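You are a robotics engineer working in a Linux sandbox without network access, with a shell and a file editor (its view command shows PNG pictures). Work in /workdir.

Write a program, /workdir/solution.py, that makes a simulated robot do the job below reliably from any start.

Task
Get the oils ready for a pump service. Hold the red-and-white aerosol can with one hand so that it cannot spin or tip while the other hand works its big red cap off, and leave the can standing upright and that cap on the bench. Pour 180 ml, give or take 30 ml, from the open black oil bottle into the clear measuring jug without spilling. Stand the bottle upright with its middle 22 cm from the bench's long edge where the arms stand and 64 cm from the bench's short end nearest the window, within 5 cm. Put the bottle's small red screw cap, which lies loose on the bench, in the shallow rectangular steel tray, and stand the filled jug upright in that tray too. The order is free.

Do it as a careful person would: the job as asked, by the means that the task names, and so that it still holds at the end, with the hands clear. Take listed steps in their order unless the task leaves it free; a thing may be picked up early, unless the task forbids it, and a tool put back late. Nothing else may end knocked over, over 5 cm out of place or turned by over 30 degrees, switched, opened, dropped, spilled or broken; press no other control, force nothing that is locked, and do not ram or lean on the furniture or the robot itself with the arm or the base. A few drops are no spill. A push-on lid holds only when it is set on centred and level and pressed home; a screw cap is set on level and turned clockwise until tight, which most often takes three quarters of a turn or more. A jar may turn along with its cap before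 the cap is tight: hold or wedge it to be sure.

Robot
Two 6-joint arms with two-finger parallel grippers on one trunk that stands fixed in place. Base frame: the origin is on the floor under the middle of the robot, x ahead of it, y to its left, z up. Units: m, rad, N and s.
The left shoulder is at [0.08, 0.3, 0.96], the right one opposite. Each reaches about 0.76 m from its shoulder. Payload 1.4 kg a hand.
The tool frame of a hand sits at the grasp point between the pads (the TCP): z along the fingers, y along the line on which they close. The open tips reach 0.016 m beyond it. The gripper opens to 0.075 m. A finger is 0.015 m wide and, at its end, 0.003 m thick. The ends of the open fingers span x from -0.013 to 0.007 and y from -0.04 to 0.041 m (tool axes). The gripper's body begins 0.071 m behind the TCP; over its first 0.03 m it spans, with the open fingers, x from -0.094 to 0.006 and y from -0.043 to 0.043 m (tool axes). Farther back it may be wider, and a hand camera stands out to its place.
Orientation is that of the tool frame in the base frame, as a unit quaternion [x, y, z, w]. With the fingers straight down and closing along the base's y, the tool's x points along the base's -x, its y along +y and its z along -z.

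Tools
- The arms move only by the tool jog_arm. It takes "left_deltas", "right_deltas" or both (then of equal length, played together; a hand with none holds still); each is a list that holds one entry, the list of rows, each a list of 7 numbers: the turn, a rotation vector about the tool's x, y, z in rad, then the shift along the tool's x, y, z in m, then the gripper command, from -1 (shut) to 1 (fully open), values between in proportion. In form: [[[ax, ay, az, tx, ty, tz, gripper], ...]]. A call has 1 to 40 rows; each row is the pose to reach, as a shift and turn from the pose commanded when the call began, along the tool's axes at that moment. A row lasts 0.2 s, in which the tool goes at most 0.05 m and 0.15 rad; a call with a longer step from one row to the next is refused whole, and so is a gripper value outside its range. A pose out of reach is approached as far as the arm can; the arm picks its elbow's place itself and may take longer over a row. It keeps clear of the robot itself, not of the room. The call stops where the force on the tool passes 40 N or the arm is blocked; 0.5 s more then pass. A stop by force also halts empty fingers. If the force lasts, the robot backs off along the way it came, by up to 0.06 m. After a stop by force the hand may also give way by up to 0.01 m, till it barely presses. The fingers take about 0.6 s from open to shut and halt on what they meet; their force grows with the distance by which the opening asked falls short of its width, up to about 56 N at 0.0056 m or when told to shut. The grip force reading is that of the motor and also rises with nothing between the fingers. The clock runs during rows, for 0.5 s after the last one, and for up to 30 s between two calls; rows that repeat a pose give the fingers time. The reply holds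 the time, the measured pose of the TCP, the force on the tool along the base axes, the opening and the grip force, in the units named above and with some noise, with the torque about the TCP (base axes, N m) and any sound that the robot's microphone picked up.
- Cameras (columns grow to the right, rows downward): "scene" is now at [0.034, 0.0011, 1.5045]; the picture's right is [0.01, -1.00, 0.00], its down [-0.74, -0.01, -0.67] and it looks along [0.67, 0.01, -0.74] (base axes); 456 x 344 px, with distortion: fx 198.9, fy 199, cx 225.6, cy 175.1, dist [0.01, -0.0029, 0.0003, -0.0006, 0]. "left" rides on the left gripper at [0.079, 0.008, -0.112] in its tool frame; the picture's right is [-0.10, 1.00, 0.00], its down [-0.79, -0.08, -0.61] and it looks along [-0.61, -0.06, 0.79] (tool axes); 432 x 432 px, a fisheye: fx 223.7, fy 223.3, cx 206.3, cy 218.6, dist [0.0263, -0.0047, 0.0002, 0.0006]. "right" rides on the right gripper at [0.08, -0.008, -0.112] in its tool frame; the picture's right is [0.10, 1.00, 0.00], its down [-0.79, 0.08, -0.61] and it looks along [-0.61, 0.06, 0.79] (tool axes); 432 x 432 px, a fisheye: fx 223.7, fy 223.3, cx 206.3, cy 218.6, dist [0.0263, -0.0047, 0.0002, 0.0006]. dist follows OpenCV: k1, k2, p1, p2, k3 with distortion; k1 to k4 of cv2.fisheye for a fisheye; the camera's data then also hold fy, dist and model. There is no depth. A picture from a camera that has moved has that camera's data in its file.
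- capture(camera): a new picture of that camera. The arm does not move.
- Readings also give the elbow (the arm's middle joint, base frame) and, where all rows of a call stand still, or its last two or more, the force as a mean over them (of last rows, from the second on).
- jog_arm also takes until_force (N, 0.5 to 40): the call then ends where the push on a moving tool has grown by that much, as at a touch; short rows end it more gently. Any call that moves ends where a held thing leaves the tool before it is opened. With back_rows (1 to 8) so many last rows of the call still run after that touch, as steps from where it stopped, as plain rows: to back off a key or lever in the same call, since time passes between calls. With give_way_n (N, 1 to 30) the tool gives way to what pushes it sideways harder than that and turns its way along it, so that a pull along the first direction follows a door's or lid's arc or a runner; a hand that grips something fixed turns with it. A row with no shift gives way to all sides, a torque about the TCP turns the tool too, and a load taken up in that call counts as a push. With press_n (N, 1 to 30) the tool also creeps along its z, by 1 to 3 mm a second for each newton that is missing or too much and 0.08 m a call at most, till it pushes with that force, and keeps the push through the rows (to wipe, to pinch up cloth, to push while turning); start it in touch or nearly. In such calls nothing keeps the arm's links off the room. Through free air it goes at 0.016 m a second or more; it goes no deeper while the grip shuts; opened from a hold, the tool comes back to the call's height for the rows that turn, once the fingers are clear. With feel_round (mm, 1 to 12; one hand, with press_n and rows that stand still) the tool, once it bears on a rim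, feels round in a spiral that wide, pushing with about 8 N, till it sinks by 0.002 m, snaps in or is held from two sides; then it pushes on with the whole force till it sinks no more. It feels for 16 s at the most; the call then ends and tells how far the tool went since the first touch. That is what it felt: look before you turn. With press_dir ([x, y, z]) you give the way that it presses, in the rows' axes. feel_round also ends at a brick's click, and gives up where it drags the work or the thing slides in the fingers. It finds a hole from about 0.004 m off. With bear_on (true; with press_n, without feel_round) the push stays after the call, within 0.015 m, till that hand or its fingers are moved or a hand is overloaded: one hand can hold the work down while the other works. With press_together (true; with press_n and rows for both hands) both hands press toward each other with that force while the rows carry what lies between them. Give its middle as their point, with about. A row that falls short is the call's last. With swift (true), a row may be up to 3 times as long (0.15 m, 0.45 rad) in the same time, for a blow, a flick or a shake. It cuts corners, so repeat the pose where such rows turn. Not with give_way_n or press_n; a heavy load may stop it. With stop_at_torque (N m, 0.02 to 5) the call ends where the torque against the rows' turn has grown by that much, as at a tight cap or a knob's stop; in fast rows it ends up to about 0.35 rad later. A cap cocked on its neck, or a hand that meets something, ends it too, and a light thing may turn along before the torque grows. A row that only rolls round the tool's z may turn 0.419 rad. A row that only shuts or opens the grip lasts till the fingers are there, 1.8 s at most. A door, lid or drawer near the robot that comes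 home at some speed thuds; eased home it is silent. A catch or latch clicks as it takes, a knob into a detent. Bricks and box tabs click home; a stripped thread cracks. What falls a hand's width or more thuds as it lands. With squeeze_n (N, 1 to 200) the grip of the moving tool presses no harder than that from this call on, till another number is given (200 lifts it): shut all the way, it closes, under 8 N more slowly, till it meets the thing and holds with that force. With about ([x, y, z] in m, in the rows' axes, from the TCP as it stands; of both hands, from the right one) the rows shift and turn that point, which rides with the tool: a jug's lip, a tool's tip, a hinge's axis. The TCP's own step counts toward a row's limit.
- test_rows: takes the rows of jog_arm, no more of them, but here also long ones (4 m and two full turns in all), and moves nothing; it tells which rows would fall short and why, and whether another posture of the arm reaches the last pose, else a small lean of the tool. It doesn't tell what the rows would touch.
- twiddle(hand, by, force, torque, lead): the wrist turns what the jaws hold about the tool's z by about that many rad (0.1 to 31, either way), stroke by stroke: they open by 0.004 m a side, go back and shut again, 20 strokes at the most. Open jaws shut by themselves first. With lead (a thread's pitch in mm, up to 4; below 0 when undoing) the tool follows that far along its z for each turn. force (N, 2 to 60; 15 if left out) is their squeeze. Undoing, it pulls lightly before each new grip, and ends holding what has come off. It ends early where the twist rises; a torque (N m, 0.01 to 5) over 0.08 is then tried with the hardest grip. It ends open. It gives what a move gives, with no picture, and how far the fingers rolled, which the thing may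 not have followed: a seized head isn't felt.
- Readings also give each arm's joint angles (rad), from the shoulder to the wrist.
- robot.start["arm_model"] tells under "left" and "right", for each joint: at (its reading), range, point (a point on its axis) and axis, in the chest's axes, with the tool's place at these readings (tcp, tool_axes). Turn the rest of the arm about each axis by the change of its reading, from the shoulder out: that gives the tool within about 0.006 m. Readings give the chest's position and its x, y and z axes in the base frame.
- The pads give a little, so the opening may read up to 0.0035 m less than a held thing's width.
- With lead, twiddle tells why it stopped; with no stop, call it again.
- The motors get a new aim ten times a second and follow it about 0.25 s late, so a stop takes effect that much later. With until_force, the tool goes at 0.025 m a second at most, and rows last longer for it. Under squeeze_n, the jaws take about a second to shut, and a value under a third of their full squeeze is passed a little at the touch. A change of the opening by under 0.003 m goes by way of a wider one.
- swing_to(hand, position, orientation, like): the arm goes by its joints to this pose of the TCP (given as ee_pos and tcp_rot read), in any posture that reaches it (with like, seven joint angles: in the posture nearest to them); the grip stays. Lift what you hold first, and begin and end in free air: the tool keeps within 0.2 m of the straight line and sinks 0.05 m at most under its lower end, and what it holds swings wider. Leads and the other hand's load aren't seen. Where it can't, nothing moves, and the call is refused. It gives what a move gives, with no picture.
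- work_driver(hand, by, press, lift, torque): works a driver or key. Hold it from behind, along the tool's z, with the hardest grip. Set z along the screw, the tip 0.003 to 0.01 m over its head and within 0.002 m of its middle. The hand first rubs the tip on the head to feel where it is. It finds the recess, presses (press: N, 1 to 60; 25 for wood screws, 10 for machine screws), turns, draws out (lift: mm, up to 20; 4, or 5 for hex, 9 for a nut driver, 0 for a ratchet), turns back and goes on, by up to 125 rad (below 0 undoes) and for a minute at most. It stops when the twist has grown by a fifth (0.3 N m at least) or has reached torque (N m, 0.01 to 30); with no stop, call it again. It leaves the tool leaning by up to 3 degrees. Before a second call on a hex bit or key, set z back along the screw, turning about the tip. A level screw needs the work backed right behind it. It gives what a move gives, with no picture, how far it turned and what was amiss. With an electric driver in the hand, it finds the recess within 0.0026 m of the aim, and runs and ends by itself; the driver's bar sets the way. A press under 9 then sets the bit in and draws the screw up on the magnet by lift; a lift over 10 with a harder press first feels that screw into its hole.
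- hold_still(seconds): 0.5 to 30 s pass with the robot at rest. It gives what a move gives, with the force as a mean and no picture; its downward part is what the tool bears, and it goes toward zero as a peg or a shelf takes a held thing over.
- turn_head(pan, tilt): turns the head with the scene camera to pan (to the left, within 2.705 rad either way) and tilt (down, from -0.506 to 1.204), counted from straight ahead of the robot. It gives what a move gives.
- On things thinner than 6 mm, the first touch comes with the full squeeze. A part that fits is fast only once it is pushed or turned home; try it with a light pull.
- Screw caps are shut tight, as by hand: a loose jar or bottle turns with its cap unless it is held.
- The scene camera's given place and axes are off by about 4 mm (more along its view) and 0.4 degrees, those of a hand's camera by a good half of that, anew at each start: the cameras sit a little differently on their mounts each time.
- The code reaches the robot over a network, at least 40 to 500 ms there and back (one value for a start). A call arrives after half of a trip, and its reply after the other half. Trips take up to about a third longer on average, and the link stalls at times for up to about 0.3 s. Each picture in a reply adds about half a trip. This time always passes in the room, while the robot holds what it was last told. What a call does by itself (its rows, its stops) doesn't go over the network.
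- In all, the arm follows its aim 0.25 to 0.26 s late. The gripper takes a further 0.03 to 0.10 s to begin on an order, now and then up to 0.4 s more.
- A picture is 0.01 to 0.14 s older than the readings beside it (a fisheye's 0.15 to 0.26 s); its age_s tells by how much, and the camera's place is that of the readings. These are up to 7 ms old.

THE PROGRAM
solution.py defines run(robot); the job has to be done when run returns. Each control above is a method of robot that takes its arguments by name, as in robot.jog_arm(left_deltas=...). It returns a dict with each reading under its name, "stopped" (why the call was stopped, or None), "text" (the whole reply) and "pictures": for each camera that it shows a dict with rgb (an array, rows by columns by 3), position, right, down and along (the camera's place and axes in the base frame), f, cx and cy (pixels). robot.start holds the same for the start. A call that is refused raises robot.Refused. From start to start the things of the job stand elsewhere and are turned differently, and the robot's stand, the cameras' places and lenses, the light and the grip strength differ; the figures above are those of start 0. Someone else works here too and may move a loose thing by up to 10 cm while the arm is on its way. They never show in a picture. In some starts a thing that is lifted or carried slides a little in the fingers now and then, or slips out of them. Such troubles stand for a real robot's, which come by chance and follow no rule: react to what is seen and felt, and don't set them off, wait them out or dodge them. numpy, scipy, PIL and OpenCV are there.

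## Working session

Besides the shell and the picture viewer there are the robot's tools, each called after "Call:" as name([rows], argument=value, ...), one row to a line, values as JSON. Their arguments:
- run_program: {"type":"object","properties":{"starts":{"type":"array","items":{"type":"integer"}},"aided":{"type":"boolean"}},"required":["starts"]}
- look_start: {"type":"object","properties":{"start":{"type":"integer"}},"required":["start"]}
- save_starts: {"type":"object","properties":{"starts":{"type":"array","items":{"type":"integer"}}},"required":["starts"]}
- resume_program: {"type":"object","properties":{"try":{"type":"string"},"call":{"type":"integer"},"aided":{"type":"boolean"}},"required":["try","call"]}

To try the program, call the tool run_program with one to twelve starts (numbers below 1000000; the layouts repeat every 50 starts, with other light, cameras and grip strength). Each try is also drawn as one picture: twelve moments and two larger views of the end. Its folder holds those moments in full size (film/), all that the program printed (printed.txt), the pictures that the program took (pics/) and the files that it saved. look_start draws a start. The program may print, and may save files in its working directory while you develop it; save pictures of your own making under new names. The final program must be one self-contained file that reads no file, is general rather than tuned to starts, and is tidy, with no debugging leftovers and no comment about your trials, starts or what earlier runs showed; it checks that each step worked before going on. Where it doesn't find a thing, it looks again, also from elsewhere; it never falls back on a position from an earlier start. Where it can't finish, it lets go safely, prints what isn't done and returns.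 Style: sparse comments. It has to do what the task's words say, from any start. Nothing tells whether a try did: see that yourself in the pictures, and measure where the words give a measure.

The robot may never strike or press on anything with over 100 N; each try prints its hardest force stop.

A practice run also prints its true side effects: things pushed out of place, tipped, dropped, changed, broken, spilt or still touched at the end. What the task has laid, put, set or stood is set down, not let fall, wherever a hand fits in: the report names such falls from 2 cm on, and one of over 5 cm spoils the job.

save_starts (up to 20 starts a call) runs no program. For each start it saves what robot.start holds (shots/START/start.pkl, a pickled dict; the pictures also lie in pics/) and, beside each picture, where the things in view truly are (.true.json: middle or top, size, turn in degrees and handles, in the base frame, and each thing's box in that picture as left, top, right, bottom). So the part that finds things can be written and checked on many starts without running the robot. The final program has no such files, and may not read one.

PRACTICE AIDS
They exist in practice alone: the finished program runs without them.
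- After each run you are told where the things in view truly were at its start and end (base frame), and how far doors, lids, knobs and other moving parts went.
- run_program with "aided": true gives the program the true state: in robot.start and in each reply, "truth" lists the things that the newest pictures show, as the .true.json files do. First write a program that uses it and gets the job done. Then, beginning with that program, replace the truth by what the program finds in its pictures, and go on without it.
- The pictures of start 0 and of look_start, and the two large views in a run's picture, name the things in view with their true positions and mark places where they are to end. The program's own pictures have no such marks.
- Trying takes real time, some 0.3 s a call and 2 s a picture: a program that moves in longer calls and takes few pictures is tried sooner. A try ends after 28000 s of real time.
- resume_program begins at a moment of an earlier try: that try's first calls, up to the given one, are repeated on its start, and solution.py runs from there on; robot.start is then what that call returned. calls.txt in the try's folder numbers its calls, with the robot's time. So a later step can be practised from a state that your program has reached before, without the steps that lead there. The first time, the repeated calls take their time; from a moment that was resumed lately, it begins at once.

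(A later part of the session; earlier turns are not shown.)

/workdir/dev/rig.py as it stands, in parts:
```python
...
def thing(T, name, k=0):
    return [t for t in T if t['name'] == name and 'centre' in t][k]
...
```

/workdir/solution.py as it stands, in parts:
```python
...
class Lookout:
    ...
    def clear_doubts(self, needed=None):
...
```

View /workdir/v/a.png

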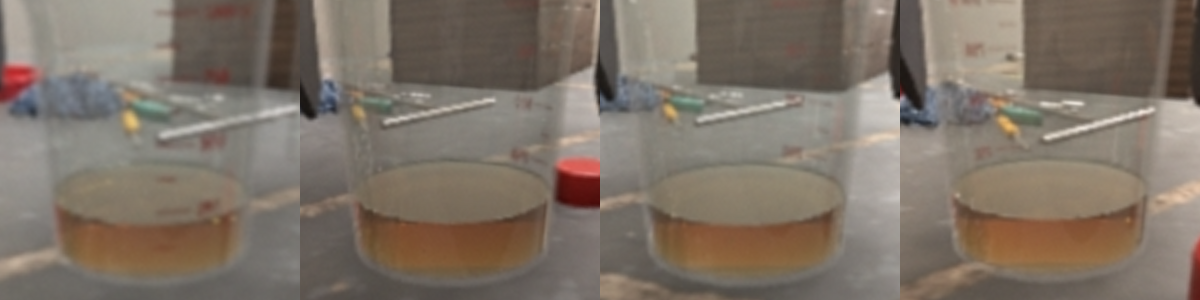

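```bash
cd /workdir; ls dev dev/src; cat dev/build.sh; cat dev/src/k_job.py
```

```text
dev:
build.sh
drift.py
droop.py
e1.py
e2.py
e20.py
e21.py
e22.py
e23.py
e24.py
e3.py
e4.py
e5.py
e6.py
fake.py
falsemove.py
geo.py
hist.py
hook_rim.py
jc.py
jugchk.py
jugchk2.py
jugfar.py
jugviews.pkl
kin.py
lay.py
lean.py
lean2.py
lg.sh
lib.py
mk.sh
old
ov.py
pl.sh
qstat.py
reg.py
regs.pkl
reseat_b.py
rig.py
sh.py
sheet.py
slide.py
slips.py
solution_017.py
src
src_aided
st1.py
st2.py
sub.py
sum.sh
summ.py
t1.py
t10.py
t11.py
t12.py
t13.py
t14.py
t15.py
t16.py
t17.py
t18.py
t19.py
t2.py
t20.py
t21.py
t22.py
t23.py
t24.py
t25.py
t26.py
t27.py
t28.py
t29.py
t3.py
t30.py
t31.py
t32.py
t33.py
t34.py
t35.py
t36.py
t37.py
t38.py
t39.py
t4.py
t40.py
t41.py
t42.py
t43.py
t44.py
t45.py
t46.py
t47.py
t48.py
t5.py
t50.py
t51.py
t52.py
t53.py
t54.py
t55.py
t56.py
t57.py
t58.py
t59.py
t6.py
t60.py
t61.py
t62.py
t63.py
t64.py
t65.py
t66.py
t67.py
t68.py
t69.py
t7.py
t70.py
t71.py
t72.py
t8.py
t9.py
tr.py
truemap.pkl
why.py
xlib.py

dev/src:
a_geo.py
b_kin.py
c_things.py
d_plan.py
e_camera.py
f_reg.py
f_see.py
g_gauge.py
h_arm.py
i_look.py
j_hand.py
k_job.py
z_debug.py
#!/bin/bash
cd /workdir
if [ "$1" = final ]; then cat $(ls dev/src/[a-y]_*.py) | grep -v '#D$' > solution.py; else cat dev/src/[a-z]_*.py > solution.py; fi
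python -m py_compile solution.py && rm -rf __pycache__


# ---------------------------------------------------------------- the job

TARGET_ML = 180
WINDOW = -1.35


class Job(Handler):
    def __init__(self, robot):
        super().__init__(robot)
        self.failures, self.blind_spots = Counter(), []
        self.can_home, self.can_away = None, False

    # The can

    def can_places(self):
        spots, distance = spots_round(self.things['can'].at if self.can_home is None else self.can_home, [0.015, 0.03])
        inside = spots[:, 0] >= min(spots[0, 0], self.edge + CAN_R + 0.01)
        spots, distance = spots[inside], distance[inside]
        crowding = np.maximum(0.13 - np.linalg.norm(spots - self.goal, axis=1), 0)
        frames, merit = frames_at(spots, -0.3 * distance - 0.6 * crowding, np.array([0, -0.2, 0.2]))
        return frames, merit - merit.max() - 0.02 * np.abs(bearing(frames[:, :3, 0]))

    def pull_room(self, side, frames, grasps):
        """For each frame of the can and each grasp on its cap, the room that a hand has to come in and pull."""
        pulls, axes = frames[:, None] @ grasps.poses, frames[:, None, :3, 2]
        paths = np.stack([moved(pulls, -grasps.ways @ np.swapaxes(frames[:, :3, :3], 1, 2)), pulls, moved(pulls, 0.1 * axes)], 2).reshape(-1, 3, 4, 4)
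        score = Space(self.standing(self.things['can']) + self.clutter).rate(side, paths, hand_balls(OPEN))
        return np.where(slack(ik(side, paths)).min(1) > 0.15, score, -1).reshape(pulls.shape[:2])

    def meetings(self, holder, hold, *places):
        """Frames on a grid of x, y, z and lean at which both hands reach the can, and the room that they have there."""
        sign, grip = -np.sign(BASE[holder.side][1]), np.linalg.inv(hold)
        x, y, z, lean, azimuth = grid(*places, np.arange(1.25, 2.05, 0.15)).T
        frames = pose(np.c_[x, sign * y, z], turn(2, sign * azimuth) @ turn(1, lean) @ turn(2, -bearing(grip[:3, 2])))
        frames = frames[slack(ik(holder.side, frames @ grip)) > 0.2]
        score = self.space(holder, self.things['can']).rate(holder.side, frames[:, None] @ grip, laden('can', hold, 2 * CAN_R))
        frames, score = frames[score > 0.005], score[score > 0.005]
        score = np.minimum(score, self.pull_room(self.other(holder).side, frames, cap_grasps(hold)).max(1, initial=-1))
        return frames[score > 0.005], score[score > 0.005]

    def bench_meetings(self, holder, hold, start):
        """Places where the can stands while its cap is pulled, and to which a straight way leads just above the bench."""
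        frames, score = self.meetings(holder, hold, self.edge + np.arange(0.05, 0.21, 0.025), np.arange(-0.24, 0.1, 0.03), [BENCH_Z], [0])
        steps = offset(start, moved(frames @ np.linalg.inv(hold), CARRY * UP))
        paths = nudged(start, steps[:, None] * np.linspace(0, 1, 9)[1:, None])
        score = np.minimum(score, self.space(holder, self.things['can']).rate(holder.side, paths, laden('can', hold, 2 * CAN_R)))
        merit = np.minimum(score, 0.03) - 0.03 * np.linalg.norm(steps[:, :3], axis=1) - 0.2 * np.maximum(self.edge + 0.08 - frames[:, 0, 3], 0)
        return frames[score > 0.008], merit[score > 0.008]

    def present_can(self, holder):
        """Stands the held can where the other hand reaches its cap; with no such place, holds it above the things."""
        def places():
            return self.bench_meetings(holder, holder.hold, holder.aim)

        if len(places()[0]):
            return self.lower(holder, self.bring(holder, places))
        frames, score = self.meetings(holder, holder.hold, np.arange(0.26, 0.5, 0.04), [-0.14, -0.08, -0.02, 0.04], np.arange(0.87, 1.08, 0.04), [0.15, 0.3, 0.45])
        if not len(frames):
            raise Cramped('no room for both hands at the can')
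        score -= 0.1 * np.maximum(self.edge + 0.06 - frames[:, 0, 3], 0) + 0.04 * frames[:, 2, 3] - 0.02 * frames[:, 2, 2]
        note('meet', score.max(), frames[score.argmax(), :3, 3])  #D
        self.travel(holder, frames[score.argmax()] @ np.linalg.inv(holder.hold))
        holder.settle(0.003)
        self.check_hold(holder, [holder], 0.003)

    def sight_cap(self, holder, puller):
        """The held can's frame, with its cap where the other hand's camera sees it; the distance is trusted less than the direction."""
        sight, frame, cues = Sight(self.snap(puller)), holder.pose @ holder.hold, CUES['can'][:1]

        def merit(x, sharp):
            return sight.match(cues, moved(frame, x), sharp)[0] - 0.005 * dot(x, x) / 0.006 ** 2

        shift, ahead = climb(merit, np.zeros(3), [0.006] * 3, 0.006), heading(bearing(puller.aim[:3, 2]))
        note('cap seen', shift, told2(sight, cues, moved(frame, shift[None])))  #D
        if Find(holder.held, *sight.match(cues, moved(frame, shift[None]), 0.001)[:, 0]).quality < LEAST['big cap']:
            raise Trouble('the big cap was not seen on the can')
        return moved(frame, shift - 0.6 * (shift @ ahead) * ahead)

    def pull_cap(self, holder, puller):
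        can, grasps, rest = holder.pose @ holder.hold, cap_grasps(holder.hold), holder.aim
        k = (self.pull_room(puller.side, can[None], grasps)[0] + grasps.merit).argmax()
        grasp, way, axis = grasps.poses[k], can[:3, :3] @ grasps.ways[k], can[:3, 2]
        puller.opening = puller.clearance = OPEN
        self.travel(puller, moved(can @ grasp, -way))
        puller.way = way @ puller.aim[:3, :3]
        for back in (0.5, 0):
            puller.settle()
            puller.wait(1)
            puller.slide(moved(self.sight_cap(holder, puller) @ grasp, -back * way))
        puller.settle(0.003, 1)
        self.snap(puller)  #D
        puller.jaws(0.)
        note('closed', 'big cap', puller.width)  #D
        if abs(puller.width - grasps.width) > grasps.tolerance:
            raise Trouble('the fingers missed the big cap')

        def span():
            return (puller.pose - holder.pose)[:3, 3] @ axis

        before, puller.lost, puller.slid = span(), False, 0.
        for _ in range(5):
            puller.slide(moved(puller.aim, 0.03 * axis), 0.005)
            holder.slide(moved(holder.aim, -0.02 * axis) if span() - before < 0.015 else rest, 0.005)
            if span() - before > 0.06:
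                break
        if span() - before < 0.05 or abs(puller.width - grasps.width) > 0.012 or not holder.gripping:
            raise Trouble('the big cap did not come off')
        holder.held.kind = 'open can'
        puller.held = self.things['big cap'] = Thing('big cap', can[:3, 3])
        puller.hold = np.linalg.inv(moved(grasp, -BIG_CAP_FOOT * UP))
        puller.way = (0.02 * grasps.ways[k] / np.linalg.norm(way) - 0.07 * UP) @ grasp[:3, :3]
        self.snap(puller)  #D
        puller.slide(moved(puller.aim, -way), 0.015)

    def put_can_back(self):
        if holder := self.holder('can'):
            self.park(self.other(holder))
            self.place(holder, self.can_places)
            self.can_away = False
            self.park(holder)

    def take_can(self, need):
        """Waits for the other steps to clear the bench, unless the can itself is in the bottle's way."""
        can, grips, sides = self.things['can'], can_grips(), SIDES[::-1]

        def usable(arm, k):
            return self.bench_meetings(arm, np.linalg.inv(grips.poses[k]), moved(can.frame @ grips.poses[k], CARRY * UP))[1].max(initial=-1) + 0.012

        self.clear_doubts()
        on_bench = self.choose_grip(can, grips, sides, need + 0.004, usable)
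        if not on_bench and not self.failures[self.uncap] and apart(can.at, self.goal) > 0.1:
            raise Cramped('no room to pull the cap on the bench yet')
        return self.pick(can, grips, sides, need, on_bench and usable)

    def uncap(self, need):
        can = self.things['can']
        if can.kind == 'can':
            self.put_can_back()
            holder = self.take_can(need)
            self.can_home, self.can_away = can.at.copy() if self.can_home is None else self.can_home, True
            self.present_can(holder)
            self.pull_cap(holder, self.other(holder))
< truncated lines 330-334 >
...(can, can_grips(), SIDES[::-1], need, self.usable(can, can_grips(), self.can_places, 0.02))
        self.put_can_back()

    # The bottle

    def bottle_places(self):
        spots, distance = spots_round(self.goal, [0.013, 0.025])
        return frames_at(spots, -0.45 * distance, AZIMUTHS)

    def turn_bottle(self, need):
        """Lifts the bottle by its neck and stands it where a hand can take it by its narrow side."""
        bottle, right, grips, necks = self.things['bottle'], self.arms['right'], bottle_grips(), neck_grips()
        spots = np.vstack([spots_round(centre, [0.04, 0.08])[0] for centre in (bottle.at, self.goal)])
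        spots = spots[spots[:, 0] > self.edge + 0.08]
        frames, merit = frames_at(spots, -0.08 * np.linalg.norm(spots - bottle.at, axis=1), AZIMUTHS[::2])
        space, paths = self.space(right, bottle), approaches(frames @ grips.poses[1], frames[:, :3, :3] @ grips.ways[1])
        ease = np.minimum(space.rate('right', paths, hand_balls(OPEN)), space.gap(apply(frames, skin('bottle')), 0)) + merit
        best = np.argsort(-ease)[:40]
        options = np.concatenate([frames[best], frames[best] @ pose([0, 0, 0], turn(2, np.pi))]), np.tile(ease[best] - 0.04, 2)
        arm = self.holder('bottle') or self.pick(bottle, necks, ('right',), need, self.usable(bottle, necks, lambda: options, 0.01))
        self.place(arm, lambda: options)

    def take_bottle(self, need):
        bottle, arm = self.things['bottle'], self.holder('bottle')
        if arm and arm.width > 0.045 and arm.slid < SLIDE:
            return arm
        self.clear_doubts()
        if arm or self.choose_grip(bottle, bottle_grips(), ('right',), need + 0.003) is None:
            self.turn_bottle(need)
        return self.pick(bottle, bottle_grips(), ('right',), need - 0.003)

    def pour_poses(self, arm, azimuth, sense, tilts):
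        """Tool poses that tip the held bottle over its broad side, with the mouth above the jug."""
        tool = np.linalg.inv(arm.hold)
        tool = pose([0, 0, 0], turn(2, -np.pi * (tool[0, 2] < 0))) @ tool
        across = sense * heading(azimuth + np.pi / 2)
        upright = np.cos(np.minimum(tilts, np.pi / 2))[:, None]
        mouth = self.things['jug'].at + (JUG_H + 0.075 + 0.165 * upright ** 2) * UP - (0.024 + 0.1 * np.maximum(1 - tilts[:, None] / 0.8, 0)) * across
        R = turn(2, azimuth) @ turn(0, -sense * tilts)
        return pose(mouth - R @ (MOUTH * UP), R) @ tool

    def plan_pour(self, arm, watcher):
        """Which way the bottle is tipped, and from where the other hand's camera watches the level."""
        tilts, jug = np.radians([0, 25, 50, 70, 90, 107]), self.things['jug']
        options = grid(AZIMUTHS - np.pi, [1, -1])
        paths = np.array([self.pour_poses(arm, azimuth, sense, tilts) for azimuth, sense in options])
        score = Space(self.standing() + self.clutter).rate(arm.side, paths, arm.hand(), 0.02)
        score += Space(self.standing(jug) + self.clutter).rate(arm.side, paths, arm.hand(), 0.05)
        poses, sight = self.vantages(watcher, jug.at + 0.02 * UP, AZIMUTHS, [0.28, 0.32], [0.36, 0.45], 0.33)
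        poor = [WINDOW] + [azimuth for at, azimuth in self.blind_spots if apart(at, jug.at) < 0.02]
        glare = np.exp(-np.square(wrap(bearing(poses[:, None, :3, 2]) - poor) / 0.5)).max(1)
        flaws = np.tile([0, 0.004, 0.004, 0.008], len(AZIMUTHS)) + 0.025 * glare
        good = np.argsort(flaws - sight)[:40]
        poses, sight, flaws, best = poses[good], sight[good], flaws[good], (-0.1, None)
        for k in np.argsort(-score):
            if score[k] < 0.005 or score[k] + sight[0] - flaws[0] <= best[0]:
                break
            centres, radii = arm_balls(arm.side, ik(arm.side, paths[k]), arm.hand())
            swept = Space([], (centres.reshape(-1, 3), np.tile(radii, len(tilts))))
            watch = np.minimum(sight, swept.rate(watcher.side, poses[:, None], watcher.hand(), 0.05))
            watch = np.where(watch > 0.008, watch - flaws, -1)
            if score[k] + watch.max() > best[0]:
                best = score[k] + watch.max(), (*options[k], poses[watch.argmax()])
        note('pour plan', best[0], best[1] and best[1][:2], best[1] and best[1][2][:3, 3], best[1] and bearing(best[1][2][:3, 2]))  #D
        return best[1]

    def shift_jug(self, need):
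        """Stands the jug in the open, where both arms reach it."""
        jug, grips, left = self.things['jug'], jug_grips(), self.arms['left']
        spots = self.free_places(jug, left)
        self.pick(jug, grips, ('left',), need, self.usable(jug, grips, lambda: spots, 0.025))
        self.place(left, lambda: self.free_places(jug, left))

    def line_up(self, arm, watcher, need):
        """Brings the bottle beside the jug, above its rim, and the watching hand to its post; gives the way to tip."""
        jug = self.things['jug']
        for glance in GLANCES:
            self.clear_doubts(jug)
            watcher.opening = OPEN
            plan = self.plan_pour(arm, watcher)
            if plan is None:
                self.shift_jug(need)
                continue
            azimuth, sense, post = plan
            ready = self.pour_poses(arm, azimuth, sense, np.zeros(1))[0]
            raised = moved(arm.aim, (ready - arm.aim)[2, 3] * UP)
            self.park(watcher)
            if slack(ik(arm.side, raised)) > 0:
                self.travel(arm, raised)
                self.check_hold(arm, [arm], 0.004)
            self.travel(arm, ready)
            self.overlook(watcher, jug.middle, bearing(post[:3, 2]) + glance)
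            if self.review(watcher, jug):
                self.travel(watcher, post)
                return azimuth, sense
        raise Trouble('the jug is not where it was seen')

    def pour(self, arm, need):
        watcher, jug = self.other(arm), self.things['jug']
        azimuth, sense = self.line_up(arm, watcher, need)
        tilt, levels, feet = 0., [], []

        def tip(end, step):
            nonlocal tilt
            start, tilt = tilt, end
            tilts = np.linspace(start, end, 2 + int(abs(end - start) / step))[1:]
            arm.play(self.pour_poses(arm, azimuth, sense, np.radians(tilts)), self.weight(arm.held))

        def watch():
            view = self.snap(watcher)
            if not Sight(view, view.covers).bears_out(jug):
                jug.sure = False
                self.blind_spots.append((jug.at.copy(), bearing(watcher.aim[:3, 2])))
                raise Trouble('the jug is not where it was seen')
            return view

        def gauge():
            band = oil_band(watch(), jug.at, max(jug.oil, 0.002) + 0.009)
            if band:
                feet.append(band[0])
                jug.oil = band[1] - np.median(feet)
            elif jug.oil > 0.012:
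                jug.sure = False
                raise Trouble('the jug was lost from sight while pouring')
            levels.append((self.now['clock'], self.poured))
            note('pour', self.now['clock'], tilt, self.poured)  #D

        def fill():
            del levels[:]
            gauge()
            while True:
                (then, was), (now, level) = levels[-3:][0], levels[-1]
                rate = max(level - was, 0) / max(now - then, 0.1)
                if level + rate * (0.3 + 0.18 * (now - then)) > TARGET_ML - 3 or tilt > 112:
                    return tilt
                wanted = np.clip((TARGET_ML - level) / 4, 7, 18)
                tip(tilt + (np.clip((wanted - rate) / 8, 0, 1) if level else 2 if tilt < 86 else 1), 1.1)
                gauge()

        try:
            arm.settle(0.004, 2)
            watch()
            for end, step in ((55, 3), (72, 2)):
                self.check_hold(arm, [None, watcher], 0.004)
                tip(end, step)
                arm.settle(0.003, 2)
            self.check_hold(arm, [None, watcher], 0.004)
            tip(76, 2)
            for _ in range(3):
                reached = fill()
                tip(74, 5)
                arm.wait(5)
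                gauge()
                if self.poured > TARGET_ML - 12 or reached > 112:
                    break
                tip(reached - 2, 2)
        finally:
            if arm.gripping:
                tip(min(tilt, 70), 6)
                tip(0, 4)
        self.park(watcher)

    def fill_jug(self, need):
        self.pour(self.take_bottle(need), need)
        if self.poured < TARGET_ML - 22:
            raise Trouble('too little oil came out')

    def stand_bottle(self, need):
        bottle, necks = self.things['bottle'], neck_grips()
        arm = self.holder('bottle') or self.pick(bottle, necks, ('right',), need, self.usable(bottle, necks, self.bottle_places, 0.01))
        self.place(arm, self.bottle_places)
        self.park(arm)

    # The tray

    def tray_places(self, along, across):
        spots = apply(self.things['tray'].frame, grid(np.r_[along, np.negative(along)], across, [TRAY_FLOOR]))
        return frames_at(spots, np.zeros(len(spots)), AZIMUTHS)

    def stow(self, name, grips, places, need):
        thing, arm, tray = self.things[name], self.holder(name), self.things['tray']
        if arm is None:
            tray.sure = False
            self.clear_doubts(tray)
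            arm = self.pick(thing, grips, ('left',), need, self.usable(thing, grips, places, 0.025))
        self.place(arm, places)
        thing.sure = False
        self.clear_doubts()

    def stow_cap(self, need):
        """If the left hand has no room to take the cap even once the bottle is done with, the cap or the jug is moved first."""
        cap, grips, left, right = self.things['small cap'], small_cap_grips(), self.arms['left'], self.arms['right']

        def places():
            return self.tray_places([0.058], [-0.022, 0, 0.022])

        if not self.holder('small cap'):
            self.clear_doubts()
            self.park(right)
            if self.choose_grip(cap, grips, ('left',), need + 0.004, self.usable(cap, grips, places, 0.025)) is None:
                if not self.failures[self.stow_cap]:
                    raise Cramped('no room to take the small cap yet')
                spots = self.free_places(cap, left)
                relay = (cap, grips, ('right',), need, self.usable(cap, grips, lambda: spots, 0.025))
                if self.choose_grip(*relay):
                    self.pick(*relay)
                elif apart(cap.at, self.things['jug'].at) < 0.2:
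                    self.shift_jug(need)
        if right.held is cap:
            self.place(right, lambda: self.free_places(cap, left))
            self.park(right)
        self.stow('small cap', grips, places, need)

    def stow_jug(self, need):
        jug = self.things['jug']
        if jug.fallen and not self.holder('jug'):
            self.examine_jug(self.arms['left'])
        if self.holder('jug') or not self.jug_stowed():
            self.stow('jug', jug_grips(), lambda: self.tray_places([0.02, 0.026], [0]), need)

    def jug_stowed(self):
        jug = self.things['jug']
        return self.in_tray(jug, 0.04) and not jug.fallen

    # The whole

    def undone(self):
        """The steps that are still open, with their names and the things that they take in hand."""
        things, held = self.things, self.holder
        filled = self.poured >= TARGET_ML - 22
        steps = [(self.stow_cap, 'putting the small cap in the tray', ('small cap',), self.in_tray(things['small cap'], 0.01)),
                 (self.uncap, 'taking the cap off the can', ('can', 'big cap'), things['can'].kind == 'open can' and not self.can_away),
                 (self.fill_jug, 'pouring the oil', () if filled else ('bottle',), filled),
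                 (self.stand_bottle, 'standing the bottle in its place', ('bottle',), apart(things['bottle'].at, self.goal) < 0.036),
                 (self.stow_jug, 'standing the jug in the tray', ('jug',), self.jug_stowed())]
        return [(step, name, any(map(held, takes))) for step, name, takes, done in steps if not done or any(map(held, takes))]

    def attempt(self, action, *arguments):
        """Runs an action and gives its trouble, if any, once the hands are safe again."""
        try:
            action(*arguments)
        except (Trouble, self.robot.Refused) as trouble:
            note('TROUBLE', trouble, [f.name for f in traceback.extract_tb(trouble.__traceback__)])  #D
            if action != self.recover:
                any(self.attempt(self.recover) is None for _ in range(3))
            return trouble

    def inspect(self):
        for thing in self.standing():
            thing.sure = False
        self.clear_doubts()

    def work(self):
        """Takes the open steps in turn; one that fails waits for the others and is tried with less clearance."""
        failures, cramped, inspected = self.failures, Counter(), False
        waits = {self.stand_bottle: {self.fill_jug}, self.stow_jug: {self.fill_jug, self.stow_cap}}
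        for _ in range(40):
            steps = {step: busy for step, _, busy in self.undone() if failures[step] < 6}
            steps = [(not busy, failures[step], i, step) for i, (step, busy) in enumerate(steps.items())
                     if not waits.get(step, set()) & set(steps) or (busy and step == self.stow_jug)]
            if not steps:
                if inspected:
                    return
                self.attempt(self.inspect)
                inspected = True
                continue
            step, inspected = min(steps)[-1], False
            self.alarms.clear()
            note('==', step.__name__)  #D
            trouble = self.attempt(step, 0.008 - 0.004 * min(cramped[step], 3))
            failures[step] += trouble is not None
            cramped[step] += isinstance(trouble, Cramped)
            if trouble is None:
                cramped.clear()
            if failures[step] >= 6 and not self.empty_hands():
                return

    def rise(self):
        for arm in self.arms.values():
            arm.follow([fk(arm.side, ik(arm.side, arm.aim) - np.outer(np.linspace(0.05, 0.75, 13), np.eye(6)[1]))])
            self.park(arm)

    def empty_hands(self):
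        self.attempt(self.put_can_back)
        for arm in self.arms.values():
            if arm.held is not None:
                self.attempt(self.place, arm, lambda: self.free_places(arm.held, arm))
            self.attempt(self.park, arm)
        return all(arm.held is None for arm in self.arms.values())


def run(robot):
    job = Job(robot)
    trouble = job.attempt(job.rise) or job.attempt(job.survey) and job.attempt(job.survey)
    if trouble:
        print(f'Nothing is done: {trouble}.')
        return
    job.work()
    job.empty_hands()
    for _, name, _ in job.undone():
        print(f'Not done: {name}.')
    for name, thing in job.things.items():
        if not thing.sure:
            print(f'Not seen standing in its place at the end: the {name}.')
    print(f'The jug holds about {job.poured:.0f} ml.')
```

```bash
cd /workdir; grep -n "def clear_doubts" -A32 dev/src/i_look.py; grep -n "\.sure" dev/src/*.py
```

```text
305:    def clear_doubts(self, needed=None):
306-        free = [arm for arm in self.arms.values() if arm.held is None]
307-        for thing in self.standing():
308-            if free and not thing.sure and (thing is needed or self.misses[thing] < 3):
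309-                self.misses[thing] = 0 if self.locate(thing, free) else self.misses[thing] + 1
310-                thing.sure or note('NOT FOUND', thing.kind)  #D
311-            if thing is needed and not thing.sure:
312-                raise Trouble(f'the {thing.kind} was not found')
313-
314-    def measure_bench(self):
315-        views = self.scene, self.aside
316-        for view in views:
317-            view.T = self.calibration.scene_camera(view.read)
318-        self.edge = bench_edge(self.scene)
319-        self.end = np.mean([bench_end(view, self.edge) for view in views])
320-        self.goal = np.array([self.edge + 0.22, self.end + 0.64, BENCH_Z])
321-        note('edges', np.array([self.edge - TRUTH.get('edge', 0), self.end - TRUTH.get('end', 0)]))  #D
322-
323-    def look_about(self):
324-        """Finds the bench's edges and, roughly, the things, with the head's camera."""
325-        self.now = self.robot.turn_head(pan=-0.5, tilt=0.95)
326-        self.now = self.robot.hold_still(seconds=0.5)
327-        self.aside = self.snap()
328-        self.now = self.robot.turn_head(pan=0, tilt=1.0)
329-        self.now = self.robot.hold_still(seconds=0.5)
330-        views = [self.snap() for _ in range(3)]
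331-        scene = self.scene = views[-1]
332-        scene.rgb = np.mean([view.rgb for view in views], 0)
333-        self.measure_bench()
334-        self.things = {}
335-        for kind in ('can', 'bottle', 'small cap', 'tray', 'jug'):
336-            guesses = self.candidates(scene, Thing(kind, self.goal))
337-            if not guesses:
dev/src/i_look.py:188:            thing.sure = settled and (trust == 1 or not moved_off)
dev/src/i_look.py:207:            thing.sure = False
dev/src/i_look.py:214:        thing.sure &= state == 'there'
dev/src/i_look.py:275:                if thing.sure or (azimuth and self.votes is before):
dev/src/i_look.py:277:            return thing.sure
dev/src/i_look.py:294:        jug.lean, jug.sure = np.zeros(3), False
dev/src/i_look.py:302:            jug.at, jug.lean, jug.sure = *stance, True
dev/src/i_look.py:308:            if free and not thing.sure and (thing is needed or self.misses[thing] < 3):
dev/src/i_look.py:310:                thing.sure or note('NOT FOUND', thing.kind)  #D
dev/src/i_look.py:311:            if thing is needed and not thing.sure:
dev/src/j_hand.py:82:            thing.sure = False
dev/src/j_hand.py:91:            thing.sure = False
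dev/src/j_hand.py:204:        thing.at, thing.yaw, thing.sure = frame[:3, 3].copy(), bearing(frame[:3, 0]), True
dev/src/j_hand.py:233:                thing.at, thing.yaw, thing.sure = np.r_[frame[:2, 3], BENCH_Z], bearing(frame[:3, 0]), False
dev/src/k_job.py:260:                jug.sure = False
dev/src/k_job.py:271:                jug.sure = False
dev/src/k_job.py:331:            tray.sure = False
dev/src/k_job.py:335:        thing.sure = False
dev/src/k_job.py:398:            thing.sure = False
dev/src/k_job.py:451:        if not thing.sure:
```

```bash
cd /workdir; python - <<'E'
import sys
sys.path.insert(0,'dev'); from sub import sub
sub('k_job.py', """            thing.sure = False
        self.clear_doubts()

    def work(self):""", """            thing.sure = False
        for _ in range(2):
            self.clear_doubts()

    def work(self):""")
E
dev/build.sh final; wc -l solution.py; grep -n "note(\|TRUTH\|truth\|open(\|#D\|traceback\|pickle\|told2" solution.py; head -30 solution.py; grep -n "#" solution.py; rm -rf /tmp/src_037; cp -r dev/src /tmp/src_037; cp solution.py /tmp/solution_037.py
```

```text
2123 solution.py
"""Uncaps the aerosol can, pours 180 ml of oil, and puts the bottle, its cap and the jug in their places."""
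import itertools
from collections import Counter
from dataclasses import dataclass, field, replace

import cv2
import numpy as np
from scipy.spatial import cKDTree
from scipy.spatial.transform import Rotation

BENCH_Z = 0.78
UP = np.array([0., 0., 1.])
SIDES = ('left', 'right')


class Trouble(Exception):
    """A step did not work and may be tried again."""


class Cramped(Trouble):
    """No way was found with the clearance asked for."""


# ---------------------------------------------------------------- geometry

def rot(v):
    v = np.asarray(v, float)
    return Rotation.from_rotvec(v.reshape(-1, 3)).as_matrix().reshape(v.shape + (3,))


24:# ---------------------------------------------------------------- geometry
102:# ---------------------------------------------------------------- the arms
202:# ---------------------------------------------------------------- the things
209:# Upright blocks with rounded corners: x, y, half length, half width, corner radius, bottom, top.
325:# ---------------------------------------------------------------- planning
414:# ---------------------------------------------------------------- cameras
499:# ---------------------------------------------------------------- calibration on the bench's texture
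627:# ---------------------------------------------------------------- recognising things by their outlines
937:# ---------------------------------------------------------------- the oil's level
964:# ---------------------------------------------------------------- arm control
1058:        # jog_arm takes a loaded hand that droops far from its command for blocked.
1097:# ---------------------------------------------------------------- keeping track of the bench
1099:# How well a thing must fit a picture where it is expected, and anywhere else.
1234:            # A faint fit counts for more where nothing else around fits better.
1444:# ---------------------------------------------------------------- picking up and setting down
1574:        # A hand that stays above its aim rests on the thing, which must have slid.
1625:        # With its load no longer allowed for, the hand sinks below its aim unless the thing stands.
1681:# ---------------------------------------------------------------- the job
1693:    # The can
1825:    # The bottle
1993:    # The tray
2044:    # The whole
```

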